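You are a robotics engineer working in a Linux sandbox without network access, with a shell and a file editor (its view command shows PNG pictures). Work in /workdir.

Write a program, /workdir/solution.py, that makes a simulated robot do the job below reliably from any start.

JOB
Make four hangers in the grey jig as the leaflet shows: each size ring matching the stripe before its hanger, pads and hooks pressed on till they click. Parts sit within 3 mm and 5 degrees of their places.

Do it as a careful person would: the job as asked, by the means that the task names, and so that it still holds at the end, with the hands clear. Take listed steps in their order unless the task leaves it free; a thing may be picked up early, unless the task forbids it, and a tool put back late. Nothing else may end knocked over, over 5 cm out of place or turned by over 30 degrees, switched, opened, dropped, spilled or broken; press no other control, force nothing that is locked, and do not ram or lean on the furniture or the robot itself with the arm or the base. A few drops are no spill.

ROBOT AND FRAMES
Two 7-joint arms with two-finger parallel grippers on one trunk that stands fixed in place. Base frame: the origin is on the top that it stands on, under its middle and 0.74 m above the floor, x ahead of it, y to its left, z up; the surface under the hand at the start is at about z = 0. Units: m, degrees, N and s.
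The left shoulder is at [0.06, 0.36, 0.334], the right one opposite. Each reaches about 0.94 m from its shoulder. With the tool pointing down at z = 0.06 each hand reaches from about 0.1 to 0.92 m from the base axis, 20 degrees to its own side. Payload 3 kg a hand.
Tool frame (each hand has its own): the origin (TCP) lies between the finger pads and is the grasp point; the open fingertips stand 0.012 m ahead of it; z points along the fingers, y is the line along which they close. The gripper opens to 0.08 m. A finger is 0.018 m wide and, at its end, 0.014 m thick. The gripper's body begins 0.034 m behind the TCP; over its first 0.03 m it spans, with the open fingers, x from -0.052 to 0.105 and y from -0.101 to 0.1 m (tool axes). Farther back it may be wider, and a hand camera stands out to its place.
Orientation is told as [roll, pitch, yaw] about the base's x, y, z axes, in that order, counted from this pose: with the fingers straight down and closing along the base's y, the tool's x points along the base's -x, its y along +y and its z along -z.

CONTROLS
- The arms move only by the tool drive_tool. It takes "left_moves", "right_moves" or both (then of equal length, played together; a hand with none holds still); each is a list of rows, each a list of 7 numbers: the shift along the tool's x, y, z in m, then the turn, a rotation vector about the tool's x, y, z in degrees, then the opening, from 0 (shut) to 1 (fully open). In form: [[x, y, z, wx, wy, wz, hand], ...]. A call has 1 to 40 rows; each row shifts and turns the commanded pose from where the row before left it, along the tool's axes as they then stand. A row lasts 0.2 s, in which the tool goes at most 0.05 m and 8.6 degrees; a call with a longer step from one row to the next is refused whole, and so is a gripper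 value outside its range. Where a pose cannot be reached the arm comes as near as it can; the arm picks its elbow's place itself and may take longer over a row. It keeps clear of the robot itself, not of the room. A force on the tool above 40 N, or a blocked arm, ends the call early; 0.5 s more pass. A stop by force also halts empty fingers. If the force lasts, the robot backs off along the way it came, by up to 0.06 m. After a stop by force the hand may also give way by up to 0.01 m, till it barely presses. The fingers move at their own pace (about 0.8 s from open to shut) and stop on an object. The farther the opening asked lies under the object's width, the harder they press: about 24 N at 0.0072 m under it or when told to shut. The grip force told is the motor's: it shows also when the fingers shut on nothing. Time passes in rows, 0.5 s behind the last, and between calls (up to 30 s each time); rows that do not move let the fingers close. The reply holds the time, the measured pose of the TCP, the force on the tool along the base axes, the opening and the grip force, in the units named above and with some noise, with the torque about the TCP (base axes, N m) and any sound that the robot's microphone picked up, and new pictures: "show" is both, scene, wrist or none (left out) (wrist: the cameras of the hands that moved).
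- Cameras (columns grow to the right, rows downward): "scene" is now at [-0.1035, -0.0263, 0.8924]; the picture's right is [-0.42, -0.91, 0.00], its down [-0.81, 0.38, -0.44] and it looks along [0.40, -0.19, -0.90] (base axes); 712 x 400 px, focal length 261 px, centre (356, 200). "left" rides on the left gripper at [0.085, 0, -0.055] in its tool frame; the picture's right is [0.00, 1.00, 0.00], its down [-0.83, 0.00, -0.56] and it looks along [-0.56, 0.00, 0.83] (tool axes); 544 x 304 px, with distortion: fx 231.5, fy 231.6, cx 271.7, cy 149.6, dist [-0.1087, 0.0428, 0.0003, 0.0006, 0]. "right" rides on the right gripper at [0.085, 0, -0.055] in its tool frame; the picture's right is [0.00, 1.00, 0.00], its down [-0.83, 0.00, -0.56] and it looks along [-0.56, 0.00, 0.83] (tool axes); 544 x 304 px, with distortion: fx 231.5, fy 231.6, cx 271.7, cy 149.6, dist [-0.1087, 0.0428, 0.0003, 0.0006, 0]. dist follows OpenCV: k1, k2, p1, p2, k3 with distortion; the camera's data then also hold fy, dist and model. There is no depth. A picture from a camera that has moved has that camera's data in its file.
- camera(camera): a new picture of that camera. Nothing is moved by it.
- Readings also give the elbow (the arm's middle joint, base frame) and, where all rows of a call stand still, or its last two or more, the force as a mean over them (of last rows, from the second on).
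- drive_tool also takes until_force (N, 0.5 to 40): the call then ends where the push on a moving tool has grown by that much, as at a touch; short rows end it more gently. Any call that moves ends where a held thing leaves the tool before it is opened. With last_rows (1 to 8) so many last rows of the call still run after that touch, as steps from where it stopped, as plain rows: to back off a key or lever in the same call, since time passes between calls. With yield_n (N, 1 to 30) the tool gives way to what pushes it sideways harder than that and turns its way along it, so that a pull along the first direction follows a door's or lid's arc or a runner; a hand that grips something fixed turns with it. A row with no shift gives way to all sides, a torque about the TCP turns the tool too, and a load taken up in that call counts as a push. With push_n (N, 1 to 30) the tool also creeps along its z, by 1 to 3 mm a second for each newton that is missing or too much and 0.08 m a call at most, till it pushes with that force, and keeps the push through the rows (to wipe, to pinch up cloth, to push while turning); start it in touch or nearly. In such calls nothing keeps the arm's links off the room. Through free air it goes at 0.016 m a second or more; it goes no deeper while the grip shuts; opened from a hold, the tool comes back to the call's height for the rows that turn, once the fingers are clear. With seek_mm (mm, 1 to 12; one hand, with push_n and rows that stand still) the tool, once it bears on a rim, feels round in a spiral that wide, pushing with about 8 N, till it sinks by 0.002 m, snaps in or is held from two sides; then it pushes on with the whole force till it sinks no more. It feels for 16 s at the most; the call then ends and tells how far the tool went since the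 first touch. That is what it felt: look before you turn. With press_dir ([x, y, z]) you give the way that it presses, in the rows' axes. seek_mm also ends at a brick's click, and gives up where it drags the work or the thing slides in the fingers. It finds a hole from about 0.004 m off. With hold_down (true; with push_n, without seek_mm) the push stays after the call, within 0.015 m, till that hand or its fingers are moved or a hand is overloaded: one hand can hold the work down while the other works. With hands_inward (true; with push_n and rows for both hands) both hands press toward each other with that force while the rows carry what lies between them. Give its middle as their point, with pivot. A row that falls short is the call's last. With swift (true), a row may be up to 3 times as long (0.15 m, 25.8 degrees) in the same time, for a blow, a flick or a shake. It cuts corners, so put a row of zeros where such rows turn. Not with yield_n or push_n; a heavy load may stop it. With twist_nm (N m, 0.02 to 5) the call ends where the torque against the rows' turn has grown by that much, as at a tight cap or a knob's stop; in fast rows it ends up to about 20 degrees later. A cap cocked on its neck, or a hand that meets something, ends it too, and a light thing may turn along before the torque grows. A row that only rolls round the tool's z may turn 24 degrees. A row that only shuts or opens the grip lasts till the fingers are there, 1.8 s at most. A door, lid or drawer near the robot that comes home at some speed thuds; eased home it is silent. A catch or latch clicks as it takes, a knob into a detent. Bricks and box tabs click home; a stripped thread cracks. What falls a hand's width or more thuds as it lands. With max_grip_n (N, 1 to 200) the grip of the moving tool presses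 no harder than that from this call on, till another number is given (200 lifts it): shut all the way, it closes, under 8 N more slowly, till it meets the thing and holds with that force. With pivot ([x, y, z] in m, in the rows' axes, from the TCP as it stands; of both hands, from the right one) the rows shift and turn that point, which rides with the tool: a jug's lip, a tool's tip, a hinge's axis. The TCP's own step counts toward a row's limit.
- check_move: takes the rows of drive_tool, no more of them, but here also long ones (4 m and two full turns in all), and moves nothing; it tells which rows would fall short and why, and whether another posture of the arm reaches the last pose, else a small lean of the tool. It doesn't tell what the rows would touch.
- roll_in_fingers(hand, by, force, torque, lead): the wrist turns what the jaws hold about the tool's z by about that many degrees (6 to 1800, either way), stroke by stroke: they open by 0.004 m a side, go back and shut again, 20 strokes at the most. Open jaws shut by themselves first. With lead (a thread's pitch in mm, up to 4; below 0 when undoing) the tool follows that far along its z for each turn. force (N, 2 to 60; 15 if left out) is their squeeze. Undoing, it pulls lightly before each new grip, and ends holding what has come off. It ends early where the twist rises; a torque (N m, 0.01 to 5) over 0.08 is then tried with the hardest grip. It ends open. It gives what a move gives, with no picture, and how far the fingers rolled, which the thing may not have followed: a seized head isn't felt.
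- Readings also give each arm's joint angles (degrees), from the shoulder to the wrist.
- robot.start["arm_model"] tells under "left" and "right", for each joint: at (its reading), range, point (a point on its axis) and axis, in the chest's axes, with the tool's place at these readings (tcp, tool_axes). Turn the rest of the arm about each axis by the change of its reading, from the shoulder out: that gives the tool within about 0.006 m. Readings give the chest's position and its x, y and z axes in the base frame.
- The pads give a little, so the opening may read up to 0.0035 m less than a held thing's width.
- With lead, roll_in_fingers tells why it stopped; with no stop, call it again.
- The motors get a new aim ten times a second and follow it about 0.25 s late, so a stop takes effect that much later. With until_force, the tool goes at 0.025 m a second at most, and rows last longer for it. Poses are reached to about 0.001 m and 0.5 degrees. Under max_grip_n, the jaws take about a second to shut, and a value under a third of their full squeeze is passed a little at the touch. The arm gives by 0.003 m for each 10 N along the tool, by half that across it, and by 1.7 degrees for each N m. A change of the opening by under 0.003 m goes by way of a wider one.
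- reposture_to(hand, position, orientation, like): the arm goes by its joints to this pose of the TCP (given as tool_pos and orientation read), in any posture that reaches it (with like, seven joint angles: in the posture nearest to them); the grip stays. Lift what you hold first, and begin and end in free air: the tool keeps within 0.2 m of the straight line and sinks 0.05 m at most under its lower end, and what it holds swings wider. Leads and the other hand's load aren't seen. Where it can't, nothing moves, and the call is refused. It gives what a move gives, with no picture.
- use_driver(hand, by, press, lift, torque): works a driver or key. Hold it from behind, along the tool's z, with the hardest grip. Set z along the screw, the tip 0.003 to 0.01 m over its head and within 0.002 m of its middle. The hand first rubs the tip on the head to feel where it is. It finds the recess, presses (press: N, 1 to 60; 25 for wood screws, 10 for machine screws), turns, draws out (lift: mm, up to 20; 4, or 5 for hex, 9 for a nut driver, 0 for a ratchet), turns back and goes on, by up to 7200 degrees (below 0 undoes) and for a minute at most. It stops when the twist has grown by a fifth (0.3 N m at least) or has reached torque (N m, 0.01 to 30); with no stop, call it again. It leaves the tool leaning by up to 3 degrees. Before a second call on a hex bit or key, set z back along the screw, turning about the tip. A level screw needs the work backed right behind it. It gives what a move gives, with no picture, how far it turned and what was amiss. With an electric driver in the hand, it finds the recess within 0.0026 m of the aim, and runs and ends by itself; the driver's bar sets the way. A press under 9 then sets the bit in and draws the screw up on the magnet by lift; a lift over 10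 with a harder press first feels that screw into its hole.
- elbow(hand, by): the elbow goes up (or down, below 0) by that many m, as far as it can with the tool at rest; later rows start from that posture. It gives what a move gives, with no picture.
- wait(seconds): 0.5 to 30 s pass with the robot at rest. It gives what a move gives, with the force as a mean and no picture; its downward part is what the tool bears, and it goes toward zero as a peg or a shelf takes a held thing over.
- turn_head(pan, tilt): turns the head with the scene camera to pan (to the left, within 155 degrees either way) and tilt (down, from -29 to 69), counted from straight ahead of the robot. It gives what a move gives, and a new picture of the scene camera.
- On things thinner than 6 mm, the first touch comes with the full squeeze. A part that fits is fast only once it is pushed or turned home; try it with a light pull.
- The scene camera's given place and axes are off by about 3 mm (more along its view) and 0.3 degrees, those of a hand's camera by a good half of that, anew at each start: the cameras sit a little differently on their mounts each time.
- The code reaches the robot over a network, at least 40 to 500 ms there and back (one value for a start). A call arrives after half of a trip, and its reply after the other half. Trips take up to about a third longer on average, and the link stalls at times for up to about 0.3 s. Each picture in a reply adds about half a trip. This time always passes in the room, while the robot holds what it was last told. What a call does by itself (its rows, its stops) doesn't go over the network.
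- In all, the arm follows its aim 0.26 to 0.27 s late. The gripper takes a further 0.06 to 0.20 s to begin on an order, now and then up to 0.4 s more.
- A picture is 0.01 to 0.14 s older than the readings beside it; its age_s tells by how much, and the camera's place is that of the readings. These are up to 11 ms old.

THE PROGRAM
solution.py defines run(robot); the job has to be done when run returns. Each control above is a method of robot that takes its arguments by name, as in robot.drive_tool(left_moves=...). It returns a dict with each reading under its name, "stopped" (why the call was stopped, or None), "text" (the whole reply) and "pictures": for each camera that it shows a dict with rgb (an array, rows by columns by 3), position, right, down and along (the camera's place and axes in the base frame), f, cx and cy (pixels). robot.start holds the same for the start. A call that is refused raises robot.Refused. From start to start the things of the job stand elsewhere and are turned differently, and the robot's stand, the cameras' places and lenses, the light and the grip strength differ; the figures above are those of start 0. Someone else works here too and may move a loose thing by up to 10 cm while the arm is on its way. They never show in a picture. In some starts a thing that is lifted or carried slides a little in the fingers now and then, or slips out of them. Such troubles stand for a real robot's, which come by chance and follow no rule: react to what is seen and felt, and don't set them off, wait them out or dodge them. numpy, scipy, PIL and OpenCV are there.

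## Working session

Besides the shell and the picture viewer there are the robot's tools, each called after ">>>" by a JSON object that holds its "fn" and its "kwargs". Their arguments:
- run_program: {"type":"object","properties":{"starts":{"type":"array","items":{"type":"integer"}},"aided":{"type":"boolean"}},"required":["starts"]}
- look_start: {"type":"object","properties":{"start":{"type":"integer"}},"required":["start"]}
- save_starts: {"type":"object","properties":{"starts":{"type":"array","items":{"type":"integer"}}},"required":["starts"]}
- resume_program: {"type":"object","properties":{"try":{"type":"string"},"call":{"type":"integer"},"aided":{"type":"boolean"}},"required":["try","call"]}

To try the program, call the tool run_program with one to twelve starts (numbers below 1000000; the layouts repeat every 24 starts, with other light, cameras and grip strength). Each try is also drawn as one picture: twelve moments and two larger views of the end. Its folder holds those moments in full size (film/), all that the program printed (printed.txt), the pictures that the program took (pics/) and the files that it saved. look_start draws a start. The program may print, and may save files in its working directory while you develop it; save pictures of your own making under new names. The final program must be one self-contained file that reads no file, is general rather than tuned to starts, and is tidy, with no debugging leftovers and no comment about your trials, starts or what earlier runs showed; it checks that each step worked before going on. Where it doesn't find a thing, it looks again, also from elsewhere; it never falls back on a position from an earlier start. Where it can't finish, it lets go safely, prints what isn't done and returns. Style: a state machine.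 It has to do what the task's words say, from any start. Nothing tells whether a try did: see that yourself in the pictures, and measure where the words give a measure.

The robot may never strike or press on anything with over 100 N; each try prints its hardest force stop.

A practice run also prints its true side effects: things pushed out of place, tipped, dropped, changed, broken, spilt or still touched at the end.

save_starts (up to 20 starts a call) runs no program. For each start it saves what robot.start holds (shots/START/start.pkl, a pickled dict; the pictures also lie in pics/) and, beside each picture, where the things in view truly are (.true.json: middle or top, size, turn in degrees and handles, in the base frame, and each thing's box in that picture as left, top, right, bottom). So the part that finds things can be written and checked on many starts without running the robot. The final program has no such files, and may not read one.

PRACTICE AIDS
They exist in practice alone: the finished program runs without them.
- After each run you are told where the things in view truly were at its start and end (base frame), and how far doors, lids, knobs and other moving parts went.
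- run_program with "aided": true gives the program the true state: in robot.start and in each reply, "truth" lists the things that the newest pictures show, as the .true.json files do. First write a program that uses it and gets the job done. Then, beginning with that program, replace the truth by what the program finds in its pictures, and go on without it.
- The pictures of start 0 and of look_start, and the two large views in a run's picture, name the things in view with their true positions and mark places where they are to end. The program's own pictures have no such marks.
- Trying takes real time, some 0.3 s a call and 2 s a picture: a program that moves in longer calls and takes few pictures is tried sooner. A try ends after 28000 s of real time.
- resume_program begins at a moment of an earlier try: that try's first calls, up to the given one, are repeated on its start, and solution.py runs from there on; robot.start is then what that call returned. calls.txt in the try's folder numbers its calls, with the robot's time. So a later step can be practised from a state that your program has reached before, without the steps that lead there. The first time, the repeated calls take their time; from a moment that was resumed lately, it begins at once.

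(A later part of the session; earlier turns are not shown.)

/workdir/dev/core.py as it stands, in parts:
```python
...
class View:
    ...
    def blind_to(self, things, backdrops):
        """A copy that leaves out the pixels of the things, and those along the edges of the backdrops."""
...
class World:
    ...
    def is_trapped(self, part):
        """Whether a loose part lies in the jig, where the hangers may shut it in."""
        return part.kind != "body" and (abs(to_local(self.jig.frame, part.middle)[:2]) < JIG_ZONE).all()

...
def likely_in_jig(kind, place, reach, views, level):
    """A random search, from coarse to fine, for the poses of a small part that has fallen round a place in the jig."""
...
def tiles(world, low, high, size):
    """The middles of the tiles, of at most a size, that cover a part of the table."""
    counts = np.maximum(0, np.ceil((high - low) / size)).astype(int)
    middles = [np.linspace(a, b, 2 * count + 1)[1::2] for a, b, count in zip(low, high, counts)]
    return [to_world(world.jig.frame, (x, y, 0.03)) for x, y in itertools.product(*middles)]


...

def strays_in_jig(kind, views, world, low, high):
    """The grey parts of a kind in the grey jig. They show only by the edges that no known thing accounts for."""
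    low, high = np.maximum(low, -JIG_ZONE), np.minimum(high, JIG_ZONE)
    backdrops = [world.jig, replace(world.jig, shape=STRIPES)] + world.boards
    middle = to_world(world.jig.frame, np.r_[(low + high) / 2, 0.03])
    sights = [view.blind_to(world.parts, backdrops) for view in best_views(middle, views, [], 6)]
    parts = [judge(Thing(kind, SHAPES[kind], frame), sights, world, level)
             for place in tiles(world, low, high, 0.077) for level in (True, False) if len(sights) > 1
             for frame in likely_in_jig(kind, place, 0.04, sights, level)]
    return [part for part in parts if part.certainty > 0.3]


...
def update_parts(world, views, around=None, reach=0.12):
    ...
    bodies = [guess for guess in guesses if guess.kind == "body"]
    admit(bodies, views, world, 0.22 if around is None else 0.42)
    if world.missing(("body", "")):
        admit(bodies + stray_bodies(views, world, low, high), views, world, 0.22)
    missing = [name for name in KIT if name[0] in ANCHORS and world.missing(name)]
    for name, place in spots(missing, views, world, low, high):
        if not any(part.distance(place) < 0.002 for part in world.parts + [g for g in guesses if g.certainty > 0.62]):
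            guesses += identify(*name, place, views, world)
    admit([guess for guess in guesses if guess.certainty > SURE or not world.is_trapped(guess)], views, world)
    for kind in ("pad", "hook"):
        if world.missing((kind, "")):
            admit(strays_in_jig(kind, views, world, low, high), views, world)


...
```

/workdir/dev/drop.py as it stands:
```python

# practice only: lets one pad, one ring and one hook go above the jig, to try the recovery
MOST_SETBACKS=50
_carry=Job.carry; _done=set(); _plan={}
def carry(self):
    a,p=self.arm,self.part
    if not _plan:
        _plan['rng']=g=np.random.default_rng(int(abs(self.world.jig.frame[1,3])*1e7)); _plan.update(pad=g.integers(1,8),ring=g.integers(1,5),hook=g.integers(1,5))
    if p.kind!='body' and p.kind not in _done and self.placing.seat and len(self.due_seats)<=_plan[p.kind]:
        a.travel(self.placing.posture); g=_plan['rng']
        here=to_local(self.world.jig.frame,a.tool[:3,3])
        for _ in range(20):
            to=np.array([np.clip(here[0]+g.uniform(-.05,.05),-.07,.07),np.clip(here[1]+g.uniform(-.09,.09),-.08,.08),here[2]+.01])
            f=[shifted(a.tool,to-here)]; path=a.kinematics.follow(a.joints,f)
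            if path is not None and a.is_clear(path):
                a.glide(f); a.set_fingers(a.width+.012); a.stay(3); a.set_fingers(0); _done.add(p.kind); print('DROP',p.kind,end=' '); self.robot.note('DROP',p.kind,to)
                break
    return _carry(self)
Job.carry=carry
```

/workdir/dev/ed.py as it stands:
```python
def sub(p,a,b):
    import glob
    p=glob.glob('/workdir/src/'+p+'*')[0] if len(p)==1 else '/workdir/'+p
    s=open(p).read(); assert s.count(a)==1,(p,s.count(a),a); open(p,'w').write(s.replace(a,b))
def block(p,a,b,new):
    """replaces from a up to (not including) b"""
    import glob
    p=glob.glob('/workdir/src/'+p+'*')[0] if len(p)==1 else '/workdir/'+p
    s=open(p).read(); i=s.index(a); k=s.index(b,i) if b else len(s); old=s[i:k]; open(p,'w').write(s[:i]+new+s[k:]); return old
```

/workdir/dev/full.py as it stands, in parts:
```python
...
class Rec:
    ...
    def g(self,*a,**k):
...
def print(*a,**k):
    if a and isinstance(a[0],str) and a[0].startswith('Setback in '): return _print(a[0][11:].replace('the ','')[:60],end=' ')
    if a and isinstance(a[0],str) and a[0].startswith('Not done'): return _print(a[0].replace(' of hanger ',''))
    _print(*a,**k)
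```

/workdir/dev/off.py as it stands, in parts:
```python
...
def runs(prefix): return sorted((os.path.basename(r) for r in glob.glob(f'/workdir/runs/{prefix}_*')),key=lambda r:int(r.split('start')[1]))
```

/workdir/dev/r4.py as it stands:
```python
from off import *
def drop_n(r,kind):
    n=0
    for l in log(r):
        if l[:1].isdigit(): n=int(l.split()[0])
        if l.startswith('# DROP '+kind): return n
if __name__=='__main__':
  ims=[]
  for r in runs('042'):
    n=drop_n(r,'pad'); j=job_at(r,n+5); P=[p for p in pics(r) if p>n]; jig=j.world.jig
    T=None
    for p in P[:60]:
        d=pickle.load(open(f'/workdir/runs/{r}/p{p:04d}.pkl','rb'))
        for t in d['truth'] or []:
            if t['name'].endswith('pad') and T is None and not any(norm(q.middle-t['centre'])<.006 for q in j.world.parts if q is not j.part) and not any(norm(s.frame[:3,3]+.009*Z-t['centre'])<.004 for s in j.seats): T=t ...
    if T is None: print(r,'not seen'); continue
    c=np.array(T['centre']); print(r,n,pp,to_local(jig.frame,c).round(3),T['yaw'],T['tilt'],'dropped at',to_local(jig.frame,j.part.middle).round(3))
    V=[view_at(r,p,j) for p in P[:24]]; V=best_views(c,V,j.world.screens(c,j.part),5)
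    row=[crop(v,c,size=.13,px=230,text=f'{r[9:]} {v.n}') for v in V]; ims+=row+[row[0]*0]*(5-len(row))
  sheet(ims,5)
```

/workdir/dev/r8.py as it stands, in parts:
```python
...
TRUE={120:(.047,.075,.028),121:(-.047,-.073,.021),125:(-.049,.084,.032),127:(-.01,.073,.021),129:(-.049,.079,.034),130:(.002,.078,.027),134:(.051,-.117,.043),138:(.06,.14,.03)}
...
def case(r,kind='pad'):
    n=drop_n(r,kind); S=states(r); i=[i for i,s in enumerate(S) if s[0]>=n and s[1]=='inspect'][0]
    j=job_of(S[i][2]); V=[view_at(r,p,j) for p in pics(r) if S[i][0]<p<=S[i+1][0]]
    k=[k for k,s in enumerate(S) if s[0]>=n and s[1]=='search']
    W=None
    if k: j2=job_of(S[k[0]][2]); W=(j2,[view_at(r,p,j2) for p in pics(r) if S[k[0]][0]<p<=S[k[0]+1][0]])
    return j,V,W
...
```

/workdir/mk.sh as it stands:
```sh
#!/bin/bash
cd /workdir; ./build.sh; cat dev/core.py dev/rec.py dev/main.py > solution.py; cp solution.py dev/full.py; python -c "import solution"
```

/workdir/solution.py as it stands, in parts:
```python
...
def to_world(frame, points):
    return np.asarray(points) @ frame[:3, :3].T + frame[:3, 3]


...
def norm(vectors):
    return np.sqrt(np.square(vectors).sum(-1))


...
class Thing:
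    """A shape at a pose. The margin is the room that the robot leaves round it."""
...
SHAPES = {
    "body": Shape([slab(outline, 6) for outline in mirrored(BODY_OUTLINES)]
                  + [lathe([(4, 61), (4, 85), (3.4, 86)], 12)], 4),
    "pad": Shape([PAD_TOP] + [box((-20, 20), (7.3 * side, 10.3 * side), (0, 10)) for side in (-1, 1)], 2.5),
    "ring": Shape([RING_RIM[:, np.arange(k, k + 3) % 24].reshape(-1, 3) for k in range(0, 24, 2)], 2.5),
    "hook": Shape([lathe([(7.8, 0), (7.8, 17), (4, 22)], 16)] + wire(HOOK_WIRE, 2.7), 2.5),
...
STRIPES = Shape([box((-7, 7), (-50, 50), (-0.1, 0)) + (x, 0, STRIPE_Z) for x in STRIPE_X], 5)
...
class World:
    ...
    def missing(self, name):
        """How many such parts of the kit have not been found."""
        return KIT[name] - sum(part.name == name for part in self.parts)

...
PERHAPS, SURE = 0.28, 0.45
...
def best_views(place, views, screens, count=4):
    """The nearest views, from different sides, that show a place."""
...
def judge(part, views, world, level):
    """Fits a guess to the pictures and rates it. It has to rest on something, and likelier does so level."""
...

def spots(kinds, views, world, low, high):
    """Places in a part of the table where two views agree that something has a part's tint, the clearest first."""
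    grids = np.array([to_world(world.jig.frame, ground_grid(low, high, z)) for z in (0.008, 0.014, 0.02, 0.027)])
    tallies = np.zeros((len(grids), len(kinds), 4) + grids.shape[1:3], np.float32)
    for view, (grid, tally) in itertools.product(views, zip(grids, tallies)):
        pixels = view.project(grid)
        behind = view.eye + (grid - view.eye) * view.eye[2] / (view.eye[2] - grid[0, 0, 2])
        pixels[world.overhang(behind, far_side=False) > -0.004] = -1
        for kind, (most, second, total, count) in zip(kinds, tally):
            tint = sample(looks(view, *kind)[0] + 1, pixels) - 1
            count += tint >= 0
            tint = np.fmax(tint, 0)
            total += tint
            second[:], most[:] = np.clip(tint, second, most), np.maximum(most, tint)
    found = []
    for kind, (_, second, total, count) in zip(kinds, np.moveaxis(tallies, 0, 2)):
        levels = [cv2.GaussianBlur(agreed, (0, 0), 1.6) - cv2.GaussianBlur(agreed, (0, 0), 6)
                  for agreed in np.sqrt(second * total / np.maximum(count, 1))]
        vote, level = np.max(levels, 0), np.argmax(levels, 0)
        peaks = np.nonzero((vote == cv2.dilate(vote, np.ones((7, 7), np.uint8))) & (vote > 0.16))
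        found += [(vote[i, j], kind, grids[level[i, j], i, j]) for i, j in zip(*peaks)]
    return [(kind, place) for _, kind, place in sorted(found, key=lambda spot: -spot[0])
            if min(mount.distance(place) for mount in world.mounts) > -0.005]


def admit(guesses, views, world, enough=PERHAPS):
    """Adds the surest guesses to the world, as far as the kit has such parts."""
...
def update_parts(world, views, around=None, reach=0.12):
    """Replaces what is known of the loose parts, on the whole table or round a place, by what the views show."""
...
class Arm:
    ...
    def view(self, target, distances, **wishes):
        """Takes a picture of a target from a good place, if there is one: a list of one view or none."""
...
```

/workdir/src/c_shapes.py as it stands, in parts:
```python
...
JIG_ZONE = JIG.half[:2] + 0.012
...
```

```bash
cd /workdir/dev && python - <<'EOF'
from ed import *
block('i','def strays_in_jig(','def spots(','''def strays_in_jig(hints, views, world, low, high):
    """The missing small parts that lie in the jig, judged by the edges that no known thing accounts for.

    Besides the hints, grey parts are sought all over the grey jig, as their tint does not give them away there.
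    """
    low, high = np.maximum(low, -JIG_ZONE), np.minimum(high, JIG_ZONE)
    backdrops = [world.jig, replace(world.jig, shape=STRIPES)] + world.boards
    middle = to_world(world.jig.frame, np.r_[(low + high) / 2, 0.03])
    sights = [view.blind_to(world.parts, backdrops) for view in best_views(middle, views, [], 6)]
    if len(sights) < 2:
        return []
    kinds = [kind for kind in ("pad", "hook") if world.missing((kind, ""))]
    parts = [judge(replace(hint), sights, world, level=False) for hint in hints if world.missing(hint.name)]
    parts += [judge(Thing(kind, SHAPES[kind], frame), sights, world, level)
              for kind, place, level in itertools.product(kinds, tiles(world, low, high, 0.077), (True, False))
              for frame in likely_in_jig(kind, place, 0.04, sights, level)]
    return [part for part in parts if part.certainty > 0.3]


''')
block('i','    admit([guess for guess in guesses if guess.certainty > SURE or',None,'''    admit([guess for guess in guesses if guess.certainty > SURE], views, world)
    hints = [guess for guess in in_sight + guesses if guess.certainty > 0.2 and world.is_trapped(guess)]
    elsewhere = [guess for guess in guesses if not world.is_trapped(guess)]
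    admit(elsewhere + strays_in_jig(hints, views, world, low, high), views, world)


''')
EOF
cd .. && ./mk.sh; cat src_041/[a-z]_*.py > solution.py
cat > dev/s2.py <<'EOF'
from r8 import *
ims=[]
for r in runs('042')[int(sys.argv[1])::2]:
    j,V,W=case(r); c=to_world(j.world.jig.frame,TRUE[int(r[9:])]); m=j.part.middle
    for tag,VV in (('2',V[:2]),('3a',V[:3]),('3b',V[-3:]),('wide',W[1])):
        if tag=='wide': j=W[0]
        w=j.world; t=time.time(); old=list(w.parts)
        update_parts(w,VV,None if tag=='wide' else m)
        T=[p for p in w.loose_parts if w.is_trapped(p) or not any(norm(p.middle-q.middle)<.005 for q in old)]
        print(r,tag,[f'{g.kind} err {norm(g.middle-c)*1e3:.1f} cert {g.certainty:.2f} tilt {g.tilt:.0f}' for g in T],f'{time.time()-t:.0f}s',flush=True)
EOF
cd dev; export OMP_NUM_THREADS=1 OPENBLAS_NUM_THREADS=1; python s2.py 0 > o0.txt 2>&1 & timeout 560 python s2.py 1; wait; cat o0.txt
```

```text
042_start121 2 ['pad err 1.0 cert 0.46 tilt 180'] 4s
042_start121 3a ['pad err 0.9 cert 0.48 tilt 180'] 2s
042_start121 3b ['pad err 0.8 cert 0.38 tilt 180'] 7s
042_start121 wide ['pad err 1.2 cert 0.45 tilt 180'] 54s
042_start127 2 ['pad err 6.6 cert 0.35 tilt 162'] 4s
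042_start127 3a ['pad err 4.0 cert 0.38 tilt 180'] 7s
042_start127 3b ['pad err 5.7 cert 0.33 tilt 166'] 7s
042_start127 wide ['pad err 1.1 cert 0.40 tilt 0'] 52s
042_start130 2 ['pad err 0.7 cert 0.37 tilt 19'] 5s
042_start130 3a ['pad err 0.8 cert 0.41 tilt 20'] 9s
042_start130 3b ['pad err 0.7 cert 0.39 tilt 21'] 8s
042_start130 wide ['pad err 0.9 cert 0.37 tilt 18'] 55s
042_start138 2 ['pad err 12.8 cert 0.42 tilt 58'] 4s
042_start138 3a ['pad err 12.8 cert 0.41 tilt 58'] 7s
042_start138 3b ['pad err 12.8 cert 0.42 tilt 58'] 7s
042_start138 wide [] 62s
042_start120 2 ['pad err 10.0 cert 0.31 tilt 90'] 5s
042_start120 3a ['pad err 0.8 cert 0.33 tilt 88'] 6s
042_start120 3b ['pad err 0.7 cert 0.41 tilt 92'] 6s
042_start120 wide ['pad err 0.6 cert 0.38 tilt 89'] 52s
042_start125 2 ['pad err 0.6 cert 0.36 tilt 89'] 5s
042_start125 3a ['pad err 0.4 cert 0.39 tilt 90'] 6s
042_start125 3b ['pad err 1.1 cert 0.45 tilt 90'] 3s
042_start125 wide ['pad err 0.4 cert 0.45 tilt 91'] 56s
042_start129 2 ['pad err 1.8 cert 0.32 tilt 112'] 4s
042_start129 3a ['pad err 1.0 cert 0.36 tilt 112'] 7s
042_start129 3b ['pad err 0.9 cert 0.37 tilt 110'] 8s
042_start129 wide ['pad err 0.7 cert 0.43 tilt 111'] 49s
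042_start134 2 [] 5s
042_start134 3a ['pad err 0.8 cert 0.37 tilt 90'] 7s
042_start134 3b ['pad err 0.7 cert 0.39 tilt 90'] 7s
042_start134 wide ['pad err 2.2 cert 0.39 tilt 92'] 59s
```

```bash
cd /workdir && ./mk.sh && cat dev/full.py dev/drop.py > solution.py
```

```text
(no output)
```

>>> {"fn": "run_program", "kwargs": {"starts": [120,121,125,127,129,130,134,138], "aided": true}}

```text
start 120: the program ran to its end; ended at 2711 s after 1355 calls; force stops 0; side effects: none; picture: runs/043_start120/film.png
truly, at the start (base frame, m): white hanger body middle [0.302, 0.145, 0.051], turned -90.0 degrees; yellow size ring middle [0.199, 0.141, 0.006], turned -90.0 degrees; white hanger body middle [0.346, 0.145, 0.051], turned -90.0 degrees; red size ring middle [0.167, 0.002, 0.006], turned 124.0 degrees; white hanger body middle [0.39, 0.145, 0.051], turned -90.0 degrees; green size ring middle [0.211, 0.271, 0.01], turned 31.0 degrees; white hanger body middle [0.434, 0.145, 0.051], turned -90.0 degrees; blue size ring middle [0.25, 0.04, 0.014], turned 93.0 degrees; grey shoulder pad middle [0.178, -0.25, 0.009], turned -15.0 degrees; black swivel hook middle [0.312, -0.342, 0.043], turned 19.0 degrees; grey shoulder pad middle [0.284, -0.695, 0.009], turned 0.0 degrees; grey shoulder pad middle [0.164, -0.144, 0.009], turned -17.0 degrees; black swivel hook middle [0.39, -0.68, 0.035], turned -46.0 degrees; grey shoulder pad middle [0.356, -0.498, 0.017], turned 60.0 degrees; grey shoulder pad middle [0.182, -0.312, 0.009], turned 52.0 degrees; grey shoulder pad middle [0.312, -0.413, 0.017], turned -44.0 degrees
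truly, at the end (base frame, m): white hanger body middle [0.25, -0.16, 0.055], turned -90.0 degrees; yellow size ring middle [0.25, -0.16, 0.08], turned 149.0 degrees; white hanger body middle [0.311, 0.071, 0.026], turned -57.0 degrees; red size ring middle [0.291, 0.057, 0.025], turned -57.0 degrees; white hanger body middle [0.362, -0.16, 0.055], turned -90.0 degrees; green size ring middle [0.362, -0.161, 0.08], turned 27.0 degrees; white hanger body middle [0.418, -0.16, 0.055], turned -90.0 degrees; blue size ring middle [0.419, -0.16, 0.08], turned 99.0 degrees; grey shoulder pad middle [0.25, -0.06, 0.039], turned 90.0 degrees; grey shoulder pad middle [0.379, -0.003, 0.032], turned -57.0 degrees; black swivel hook middle [0.362, -0.16, 0.121], turned -90.0 degrees; grey shoulder pad middle [0.362, -0.06, 0.039], turned -90.0 degrees; grey shoulder pad middle [0.27, 0.163, 0.02], turned -57.0 degrees; black swivel hook middle [0.418, -0.16, 0.121], turned -90.0 degrees; grey shoulder pad middle [0.418, -0.26, 0.039], turned 90.0 degrees; grey shoulder pad middle [0.25, -0.26, 0.039], turned 90.0 degrees
[71] sweep pad [184] insert: pad of hanger 1 did not go home [186] stage pad t2 [307] stage pad t0 DROP pad [356] [356] carry: pad slipped out of fingers [371] inspect: no pad is to be seen where it was [403] stage pad t0 [473] carry: right arm cannot reach down [494] stage pad t0 DROP ring [573] [573] carry: ring slipped out of fingers [586] inspect: no ring is to be seen where it was [625] stage ring t0 [767] pick: left hand met something [789] pick: left hand met something [903] stage hook t0 [930] inspect: no hook is to be seen where it was [936] stage hook t96 [945] [945] carry: hook slipped out of fingers [953] stage hook t96 [975] stage hook t96 DROP hook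 [1014] [1014] carry: hook slipped out of fingers [1025] inspect: no hook is to be seen where it was [1110] stage hook t96 [1139] inspect: no body is to be seen where it was [1195] pick: body is not where it was Not done: body3, hook4
calls 1355 real 2798 cpu 420

start 121: the program ran to its end; ended at 2368 s after 1122 calls; force stops 1, the hardest at 40 N; side effects: none; picture: runs/043_start121/film.png
truly, at the start (base frame, m): white hanger body middle [0.302, 0.445, 0.051], turned -90.0 degrees; white hanger body middle [0.346, 0.445, 0.051], turned -90.0 degrees; white hanger body middle [0.39, 0.445, 0.051], turned -90.0 degrees; green size ring middle [0.152, 0.143, 0.006], turned 102.0 degrees; white hanger body middle [0.434, 0.445, 0.051], turned -90.0 degrees; blue size ring middle [0.296, 0.604, 0.006], turned 8.0 degrees; grey shoulder pad middle [0.357, -0.172, 0.017], turned 29.0 degrees; grey shoulder pad middle [0.453, -0.253, 0.014], turned 12.0 degrees; black swivel hook middle [0.333, -0.352, 0.035], turned -165.0 degrees; grey shoulder pad middle [0.316, -0.091, 0.017], turned -17.0 degrees; grey shoulder pad middle [0.189, -0.125, 0.009], turned 71.0 degrees; black swivel hook middle [0.305, -0.256, 0.043], turned -112.0 degrees; grey shoulder pad middle [0.17, -0.047, 0.009], turned -124.0 degrees; grey shoulder pad middle [0.455, -0.039, 0.011], turned -101.0 degrees; black swivel hook middle [0.381, -0.252, 0.043], turned 85.0 degrees; grey shoulder pad middle [0.438, -0.129, 0.017], turned -40.0 degrees
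truly, at the end (base frame, m): white hanger body middle [0.251, 0.14, 0.055], turned -90.0 degrees; yellow size ring middle [0.251, 0.14, 0.08], turned -125.0 degrees; white hanger body middle [0.307, 0.14, 0.055], turned -90.0 degrees; red size ring middle [0.307, 0.139, 0.08], turned -103.0 degrees; white hanger body middle [0.362, 0.141, 0.055], turned -90.0 degrees; green size ring middle [0.362, 0.141, 0.08], turned 107.0 degrees; white hanger body middle [0.419, 0.14, 0.055], turned -90.0 degrees; blue size ring middle [0.419, 0.14, 0.08], turned 29.0 degrees; grey shoulder pad middle [0.363, 0.041, 0.039], turned -90.0 degrees; grey shoulder pad middle [0.362, 0.241, 0.039], turned -90.0 degrees; black swivel hook middle [0.251, 0.14, 0.121], turned -90.0 degrees; grey shoulder pad middle [0.307, 0.04, 0.039], turned -90.0 degrees; grey shoulder pad middle [0.251, 0.04, 0.039], turned 90.0 degrees; black swivel hook middle [0.419, 0.14, 0.121], turned -90.0 degrees; grey shoulder pad middle [0.419, 0.04, 0.039], turned 90.0 degrees; grey shoulder pad middle [0.307, 0.24, 0.039], turned 90.0 degrees
[197] stage hook t0 DROP pad [316] [316] carry: pad slipped out of fingers [359] stage pad t90 [369] [369] carry: pad slid in fingers [370] stage pad t92 [411] stage pad t90 [443] stage pad t90 [499] lift: stopped in row 1 (right hand): held thing left tool; c [530] stage pad t0 DROP ring [629] [629] carry: ring slipped out of fingers [665] stage ring t0 DROP hook [830] [830] carry: hook slipped out of fingers [843] inspect: no hook is to be seen where it was [931] stage hook t92 [989] stage hook t96 [1047] [1047] carry: hook slipped out of fingers All four hangers are made.
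calls 1122 real 2436 cpu 389

start 125: the program ran to its end; ended at 2017 s after 918 calls; force stops 0; side effects: none; picture: runs/043_start125/film.png
truly, at the start (base frame, m): white hanger body middle [0.302, 0.345, 0.051], turned -90.0 degrees; yellow size ring middle [0.487, 0.355, 0.01], turned -90.0 degrees; white hanger body middle [0.346, 0.345, 0.051], turned -90.0 degrees; white hanger body middle [0.39, 0.345, 0.051], turned -90.0 degrees; green size ring middle [0.181, -0.028, 0.006], turned -37.0 degrees; white hanger body middle [0.434, 0.345, 0.051], turned -90.0 degrees; blue size ring middle [0.243, 0.243, 0.014], turned 93.0 degrees; grey shoulder pad middle [0.359, -0.193, 0.017], turned 66.0 degrees; grey shoulder pad middle [0.281, -0.475, 0.009], turned 37.0 degrees; black swivel hook middle [0.083, -0.04, 0.035], turned 130.0 degrees; grey shoulder pad middle [0.25, -0.338, 0.017], turned -3.0 degrees; grey shoulder pad middle [0.15, -0.164, 0.009], turned 52.0 degrees; black swivel hook middle [0.467, -0.233, 0.035], turned -28.0 degrees; grey shoulder pad middle [0.35, -0.323, 0.017], turned -10.0 degrees; black swivel hook middle [0.425, -0.476, 0.035], turned -53.0 degrees; grey shoulder pad middle [0.338, -0.384, 0.017], turned -110.0 degrees
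truly, at the end (base frame, m): white hanger body middle [0.251, 0.039, 0.055], turned 90.0 degrees; yellow size ring middle [0.487, 0.355, 0.01], turned -90.0 degrees; white hanger body middle [0.306, 0.039, 0.055], turned -90.0 degrees; red size ring middle [0.154, 0.514, 0.006], turned -147.0 degrees; white hanger body middle [0.384, 0.342, 0.051], turned -92.0 degrees; green size ring middle [0.181, -0.028, 0.006], turned -37.0 degrees; white hanger body middle [0.418, 0.04, 0.055], turned -90.0 degrees; blue size ring middle [0.3, -0.191, 0.014], turned 133.0 degrees; grey shoulder pad middle [0.388, 0.442, 0.035], turned 88.0 degrees; grey shoulder pad middle [0.25, 0.139, 0.039], turned -90.0 degrees; black swivel hook middle [0.083, -0.04, 0.035], turned 130.0 degrees; grey shoulder pad middle [0.251, -0.061, 0.039], turned 90.0 degrees; grey shoulder pad middle [0.418, 0.14, 0.039], turned 90.0 degrees; black swivel hook middle [0.467, -0.233, 0.035], turned -28.0 degrees; grey shoulder pad middle [0.419, -0.06, 0.039], turned 90.0 degrees; grey shoulder pad middle [0.381, 0.242, 0.035], turned -92.0 degrees
[68] sweep ring [142] stage pad t0 [156] carry: stopped (right hand): held thing left tool; commanded [162] stage pad t0 [169] pick: pad is not where it was [180] inspect: no pad is to be seen where it was [186] sweep hook DROP pad [329] [329] carry: pad slipped out of fingers [366] inspect: no pad is to be seen where it was [400] stage pad t90 [457] [457] carry: body slid in fingers [553] stage pad t20 DROP ring [647] [647] carry: ring slipped out of fingers [714] stage ring t0 [740] inspect: no body is to be seen where it was Not done: body2, ring1, ring2, ring3, ring4, hook1, hook2, hook3, hook4
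calls 918 real 2117 cpu 335

start 127: the program ran to its end; ended at 2718 s after 1392 calls; force stops 0; side effects: none; picture: runs/043_start127/film.png
truly, at the start (base frame, m): white hanger body middle [0.295, 0.449, 0.051], turned -92.0 degrees; white hanger body middle [0.339, 0.447, 0.051], turned -92.0 degrees; white hanger body middle [0.383, 0.446, 0.051], turned -92.0 degrees; white hanger body middle [0.427, 0.445, 0.051], turned -92.0 degrees; blue size ring middle [0.22, 0.341, 0.014], turned 116.0 degrees; grey shoulder pad middle [0.148, -0.145, 0.009], turned 114.0 degrees; grey shoulder pad middle [0.071, -0.166, 0.009], turned -147.0 degrees; black swivel hook middle [0.111, 0.157, 0.035], turned -76.0 degrees; grey shoulder pad middle [0.47, -0.288, 0.009], turned 64.0 degrees; grey shoulder pad middle [0.422, -0.19, 0.017], turned -55.0 degrees; black swivel hook middle [0.376, -0.356, 0.035], turned -30.0 degrees; grey shoulder pad middle [0.326, -0.191, 0.017], turned -98.0 degrees; grey shoulder pad middle [0.428, -0.055, 0.017], turned -15.0 degrees; black swivel hook middle [0.361, -0.268, 0.043], turned 99.0 degrees; grey shoulder pad middle [0.259, -0.139, 0.017], turned -55.0 degrees; grey shoulder pad middle [0.372, -0.145, 0.017], turned -94.0 degrees
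truly, at the end (base frame, m): white hanger body middle [0.25, 0.14, 0.055], turned 90.0 degrees; yellow size ring middle [0.251, 0.139, 0.08], turned 90.0 degrees; white hanger body middle [0.307, 0.14, 0.055], turned -90.0 degrees; red size ring middle [0.307, 0.14, 0.08], turned -63.0 degrees; white hanger body middle [0.363, 0.141, 0.055], turned -90.0 degrees; green size ring middle [0.363, 0.141, 0.08], turned -134.0 degrees; white hanger body middle [0.418, 0.14, 0.055], turned -90.0 degrees; blue size ring middle [0.419, 0.14, 0.08], turned 67.0 degrees; grey shoulder pad middle [0.363, 0.041, 0.039], turned -90.0 degrees; grey shoulder pad middle [0.418, 0.24, 0.039], turned -90.0 degrees; black swivel hook middle [0.25, 0.14, 0.121], turned -90.0 degrees; grey shoulder pad middle [0.25, 0.04, 0.039], turned -90.0 degrees; grey shoulder pad middle [0.307, 0.04, 0.039], turned -90.0 degrees; black swivel hook middle [0.363, 0.141, 0.121], turned -90.0 degrees; grey shoulder pad middle [0.363, 0.241, 0.039], turned -89.0 degrees; grey shoulder pad middle [0.306, 0.24, 0.039], turned -90.0 degrees
[138] sweep ring [216] pick: pad is not where it was [227] inspect: no pad is to be seen where it was [328] stage pad t0 DROP pad [383] [383] carry: pad slipped out of fingers [429] stage pad t180 [479] stage pad t0 [527] stage pad t180 [552] stage pad t91 DROP ring [623] [623] carry: ring slipped out of fingers [637] inspect: no ring is to be seen where it was [682] stage ring t89 DROP hook [888] [888] carry: hook slipped out of fingers [902] inspect: no hook is to be seen where it was [1093] stage hook t62 [1102] [1102] carry: hook slipped out of fingers [1111] stage hook t64 [1124] [1124] carry: hook slid in fingers [1139] stage hook t67 [1193] inspect: no hook is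 to be seen where it was [1277] stage hook t96 [1284] pick: left hand met something [1292] stage hook t96 [1314] stage hook t96 [1324] carry: stopped (left hand): held thing left tool; commanded  [1333] stage hook t96 All four hangers are made.
calls 1392 real 2981 cpu 554

start 129: the program ran to its end; ended at 2767 s after 1164 calls; force stops 0; side effects: none; picture: runs/043_start129/film.png
truly, at the start (base frame, m): white hanger body middle [0.302, 0.345, 0.051], turned -90.0 degrees; yellow size ring middle [0.132, 0.129, 0.006], turned 105.0 degrees; white hanger body middle [0.346, 0.345, 0.051], turned -90.0 degrees; red size ring middle [0.213, 0.307, 0.011], turned -159.0 degrees; white hanger body middle [0.39, 0.345, 0.051], turned -90.0 degrees; green size ring middle [0.214, 0.231, 0.011], turned -114.0 degrees; white hanger body middle [0.434, 0.345, 0.051], turned -90.0 degrees; grey shoulder pad middle [0.156, 0.033, 0.009], turned -173.0 degrees; grey shoulder pad middle [0.252, -0.488, 0.009], turned 102.0 degrees; black swivel hook middle [0.454, -0.282, 0.035], turned 57.0 degrees; grey shoulder pad middle [0.47, -0.22, 0.009], turned -144.0 degrees; grey shoulder pad middle [0.259, -0.315, 0.017], turned 180.0 degrees; black swivel hook middle [0.461, -0.443, 0.035], turned 29.0 degrees; grey shoulder pad middle [0.415, -0.138, 0.017], turned -35.0 degrees; grey shoulder pad middle [0.345, -0.481, 0.009], turned 31.0 degrees; black swivel hook middle [0.175, -0.161, 0.035], turned -25.0 degrees
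truly, at the end (base frame, m): white hanger body middle [0.251, 0.039, 0.055], turned -90.0 degrees; yellow size ring middle [0.25, 0.039, 0.08], turned 94.0 degrees; white hanger body middle [0.307, 0.04, 0.055], turned -90.0 degrees; red size ring middle [0.307, 0.041, 0.08], turned 115.0 degrees; white hanger body middle [0.386, 0.335, 0.051], turned -89.0 degrees; green size ring middle [0.386, 0.335, 0.076], turned 2.0 degrees; white hanger body middle [0.419, 0.04, 0.055], turned -90.0 degrees; grey shoulder pad middle [0.388, 0.235, 0.035], turned 91.0 degrees; grey shoulder pad middle [0.307, -0.06, 0.039], turned 90.0 degrees; black swivel hook middle [0.454, -0.282, 0.035], turned 57.0 degrees; grey shoulder pad middle [0.307, 0.14, 0.039], turned -90.0 degrees; grey shoulder pad middle [0.251, -0.061, 0.039], turned -90.0 degrees; black swivel hook middle [0.4, 0.123, 0.038], turned -53.0 degrees; grey shoulder pad middle [0.25, 0.139, 0.039], turned -90.0 degrees; grey shoulder pad middle [0.419, 0.14, 0.039], turned 90.0 degrees; black swivel hook middle [0.419, 0.04, 0.121], turned -90.0 degrees
[149] stage pad t0 [249] stage pad t0 DROP pad [317] [317] carry: pad slipped out of fingers [357] stage pad t0 [484] stage pad t0 [598] pick: left arm has no free path DROP ring [626] [626] carry: ring slipped out of fingers [638] inspect: no ring is to be seen where it was [682] pick: right hand met something DROP hook [752] [752] carry: hook slipped out of fingers [867] plan_lift_out: hook is shut in by hangers [874] plan_lift_out: hook is shut in by hangers [884] plan_lift_out: hook is shut in by hangers [892] plan_lift_out: hook is shut in by hangers [900] plan_lift_out: hook is shut in by hangers [910] plan_lift_out: hook is shut in by hangers [918] plan_lift_out: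 hook is shut in by hangers [927] inspect: no body is to be seen where it was Not done: body2, hook2, hook3, hook4
calls 1164 real 2918 cpu 590

start 130: the program ran to its end; ended at 2098 s after 1137 calls; force stops 0; side effects: none; picture: runs/043_start130/film.png
truly, at the start (base frame, m): white hanger body middle [0.302, 0.245, 0.051], turned -90.0 degrees; yellow size ring middle [0.181, 0.243, 0.006], turned -141.0 degrees; white hanger body middle [0.346, 0.245, 0.051], turned -90.0 degrees; red size ring middle [0.476, 0.192, 0.012], turned 115.0 degrees; white hanger body middle [0.39, 0.245, 0.051], turned -90.0 degrees; green size ring middle [0.148, 0.095, 0.006], turned 156.0 degrees; white hanger body middle [0.434, 0.245, 0.051], turned -90.0 degrees; blue size ring middle [0.192, 0.3, 0.006], turned -126.0 degrees; grey shoulder pad middle [0.452, -0.415, 0.014], turned 33.0 degrees; grey shoulder pad middle [0.376, -0.5, 0.017], turned 35.0 degrees; grey shoulder pad middle [0.464, -0.485, 0.009], turned -24.0 degrees; grey shoulder pad middle [0.256, -0.269, 0.017], turned 118.0 degrees; black swivel hook middle [0.282, -0.55, 0.035], turned 7.0 degrees; grey shoulder pad middle [0.159, -0.245, 0.009], turned -90.0 degrees; grey shoulder pad middle [0.175, -0.312, 0.009], turned -40.0 degrees; black swivel hook middle [0.361, -0.396, 0.043], turned -172.0 degrees
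truly, at the end (base frame, m): white hanger body middle [0.249, -0.065, 0.055], turned 92.0 degrees; yellow size ring middle [0.249, -0.065, 0.08], turned -107.0 degrees; white hanger body middle [0.306, -0.064, 0.055], turned -88.0 degrees; red size ring middle [0.305, -0.064, 0.08], turned -27.0 degrees; white hanger body middle [0.361, -0.063, 0.055], turned -88.0 degrees; green size ring middle [0.362, -0.062, 0.08], turned 158.0 degrees; white hanger body middle [0.417, -0.062, 0.055], turned -89.0 degrees; blue size ring middle [0.417, -0.062, 0.08], turned 25.0 degrees; grey shoulder pad middle [0.252, -0.165, 0.039], turned 92.0 degrees; grey shoulder pad middle [0.359, 0.037, 0.039], turned 91.0 degrees; black swivel hook middle [0.249, -0.065, 0.121], turned -88.0 degrees; grey shoulder pad middle [0.308, -0.163, 0.039], turned -88.0 degrees; grey shoulder pad middle [0.364, -0.162, 0.039], turned 91.0 degrees; black swivel hook middle [0.306, -0.064, 0.121], turned -89.0 degrees; grey shoulder pad middle [0.415, 0.038, 0.039], turned -88.0 degrees; grey shoulder pad middle [0.42, -0.162, 0.039], turned -88.0 degrees
[128] stage hook t0 [154] sweep pad [235] stage pad t0 [315] stage pad t0 DROP pad [410] [410] carry: pad slipped out of fingers [455] stage pad t0 [572] stage hook t0 [599] stage pad t12 DROP ring [665] [665] carry: ring slipped out of fingers [676] inspect: no ring is to be seen where it was [722] stage ring t180 [857] stage ring t31 DROP hook [976] [976] carry: hook slipped out of fingers [995] inspect: no hook is to be seen where it was [1002] stage hook t105 [1030] stage hook t96 All four hangers are made.
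calls 1137 real 2208 cpu 263

start 134: the program ran to its end; ended at 2225 s after 1187 calls; force stops 0; side effects: none; picture: runs/043_start134/film.png
truly, at the start (base frame, m): white hanger body middle [0.302, 0.345, 0.051], turned -90.0 degrees; yellow size ring middle [0.482, 0.355, 0.006], turned -65.0 degrees; white hanger body middle [0.346, 0.345, 0.051], turned -90.0 degrees; red size ring middle [0.191, 0.339, 0.006], turned -156.0 degrees; white hanger body middle [0.39, 0.345, 0.051], turned -90.0 degrees; green size ring middle [0.188, 0.048, 0.006], turned 57.0 degrees; white hanger body middle [0.434, 0.345, 0.051], turned -90.0 degrees; blue size ring middle [0.262, 0.406, 0.014], turned 46.0 degrees; grey shoulder pad middle [0.449, -0.183, 0.014], turned -1.0 degrees; grey shoulder pad middle [0.162, -0.142, 0.009], turned -155.0 degrees; black swivel hook middle [0.387, -0.447, 0.035], turned 133.0 degrees; grey shoulder pad middle [0.124, -0.066, 0.009], turned 164.0 degrees; black swivel hook middle [0.375, -0.201, 0.043], turned 153.0 degrees; grey shoulder pad middle [0.228, -0.192, 0.017], turned -50.0 degrees; grey shoulder pad middle [0.321, -0.376, 0.017], turned -45.0 degrees; black swivel hook middle [0.31, -0.303, 0.043], turned 168.0 degrees
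truly, at the end (base frame, m): white hanger body middle [0.251, 0.04, 0.055], turned -90.0 degrees; yellow size ring middle [0.251, 0.039, 0.08], turned -56.0 degrees; white hanger body middle [0.307, 0.04, 0.055], turned -90.0 degrees; red size ring middle [0.307, 0.041, 0.08], turned 165.0 degrees; white hanger body middle [0.363, 0.04, 0.055], turned -90.0 degrees; green size ring middle [0.362, 0.04, 0.08], turned 57.0 degrees; white hanger body middle [0.419, 0.04, 0.055], turned -90.0 degrees; blue size ring middle [0.42, 0.04, 0.08], turned 40.0 degrees; grey shoulder pad middle [0.307, 0.14, 0.039], turned -90.0 degrees; grey shoulder pad middle [0.363, 0.14, 0.039], turned -91.0 degrees; black swivel hook middle [0.307, 0.04, 0.121], turned -90.0 degrees; grey shoulder pad middle [0.251, 0.14, 0.039], turned 90.0 degrees; grey shoulder pad middle [0.419, -0.06, 0.039], turned 90.0 degrees; black swivel hook middle [0.363, 0.04, 0.121], turned -90.0 degrees; grey shoulder pad middle [0.419, 0.14, 0.039], turned -90.0 degrees; grey shoulder pad middle [0.307, -0.06, 0.039], turned -90.0 degrees
[69] sweep ring [112] sweep pad [188] stage hook t0 [240] stage hook t0 [341] stage pad t0 [364] stage pad t22 DROP pad [426] [426] carry: pad slipped out of fingers [467] stage pad t22 DROP ring [675] [675] carry: ring slipped out of fingers [689] inspect: no ring is to be seen where it was [725] stage ring t90 DROP hook [908] [908] carry: hook slipped out of fingers [922] inspect: no hook is to be seen where it was [1006] stage hook t96 [1083] stage hook t96 [1134] stage hook t0 All four hangers are made.
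calls 1187 real 2466 cpu 387

start 138: the program ran to its end; ended at 925 s after 395 calls; force stops 0; side effects: none; picture: runs/043_start138/film.png
truly, at the start (base frame, m): white hanger body middle [0.302, 0.445, 0.051], turned -90.0 degrees; yellow size ring middle [0.246, 0.308, 0.014], turned 128.0 degrees; white hanger body middle [0.346, 0.445, 0.051], turned -90.0 degrees; white hanger body middle [0.39, 0.445, 0.051], turned -90.0 degrees; green size ring middle [0.184, 0.236, 0.006], turned 135.0 degrees; white hanger body middle [0.434, 0.445, 0.051], turned -90.0 degrees; grey shoulder pad middle [0.281, -0.038, 0.017], turned 59.0 degrees; grey shoulder pad middle [0.474, -0.238, 0.009], turned -129.0 degrees; black swivel hook middle [0.413, -0.075, 0.043], turned 171.0 degrees; grey shoulder pad middle [0.191, -0.175, 0.009], turned 135.0 degrees; grey shoulder pad middle [0.381, -0.176, 0.017], turned -162.0 degrees; black swivel hook middle [0.423, -0.368, 0.035], turned -1.0 degrees; grey shoulder pad middle [0.478, -0.137, 0.009], turned -109.0 degrees; grey shoulder pad middle [0.278, -0.199, 0.017], turned -150.0 degrees; black swivel hook middle [0.176, -0.062, 0.035], turned 159.0 degrees; grey shoulder pad middle [0.351, -0.061, 0.017], turned -2.0 degrees
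truly, at the end (base frame, m): white hanger body middle [0.251, 0.14, 0.055], turned -90.0 degrees; yellow size ring middle [0.247, 0.304, 0.014], turned 129.0 degrees; white hanger body middle [0.307, 0.14, 0.055], turned -90.0 degrees; red size ring middle [0.196, 0.588, 0.006], turned -36.0 degrees; white hanger body middle [0.363, 0.14, 0.055], turned -90.0 degrees; green size ring middle [0.184, 0.236, 0.006], turned 135.0 degrees; white hanger body middle [0.412, 0.423, 0.059], turned -94.0 degrees; blue size ring middle [0.194, 0.539, 0.006], turned 91.0 degrees; grey shoulder pad middle [0.281, -0.038, 0.017], turned 60.0 degrees; grey shoulder pad middle [0.474, -0.238, 0.009], turned -129.0 degrees; black swivel hook middle [0.413, -0.075, 0.043], turned 171.0 degrees; grey shoulder pad middle [0.406, 0.324, 0.043], turned 86.0 degrees; grey shoulder pad middle [0.341, -0.171, 0.017], turned 135.0 degrees; black swivel hook middle [0.423, -0.368, 0.035], turned -1.0 degrees; grey shoulder pad middle [0.478, -0.137, 0.009], turned -109.0 degrees; grey shoulder pad middle [0.278, -0.199, 0.017], turned -150.0 degrees
DROP pad [197] [197] carry: pad slipped out of fingers [235] stage pad t0 [268] carry: stopped (left hand): held thing left tool; commanded  [278] inspect: no body is to be seen where it was Not done: body1, pad1, pad2, pad2, pad3, pad3, pad4, pad4, ring1, ring2, ring3, ring4, hook1, hook2, hook3, hook4
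calls 395 real 1067 cpu 236
```

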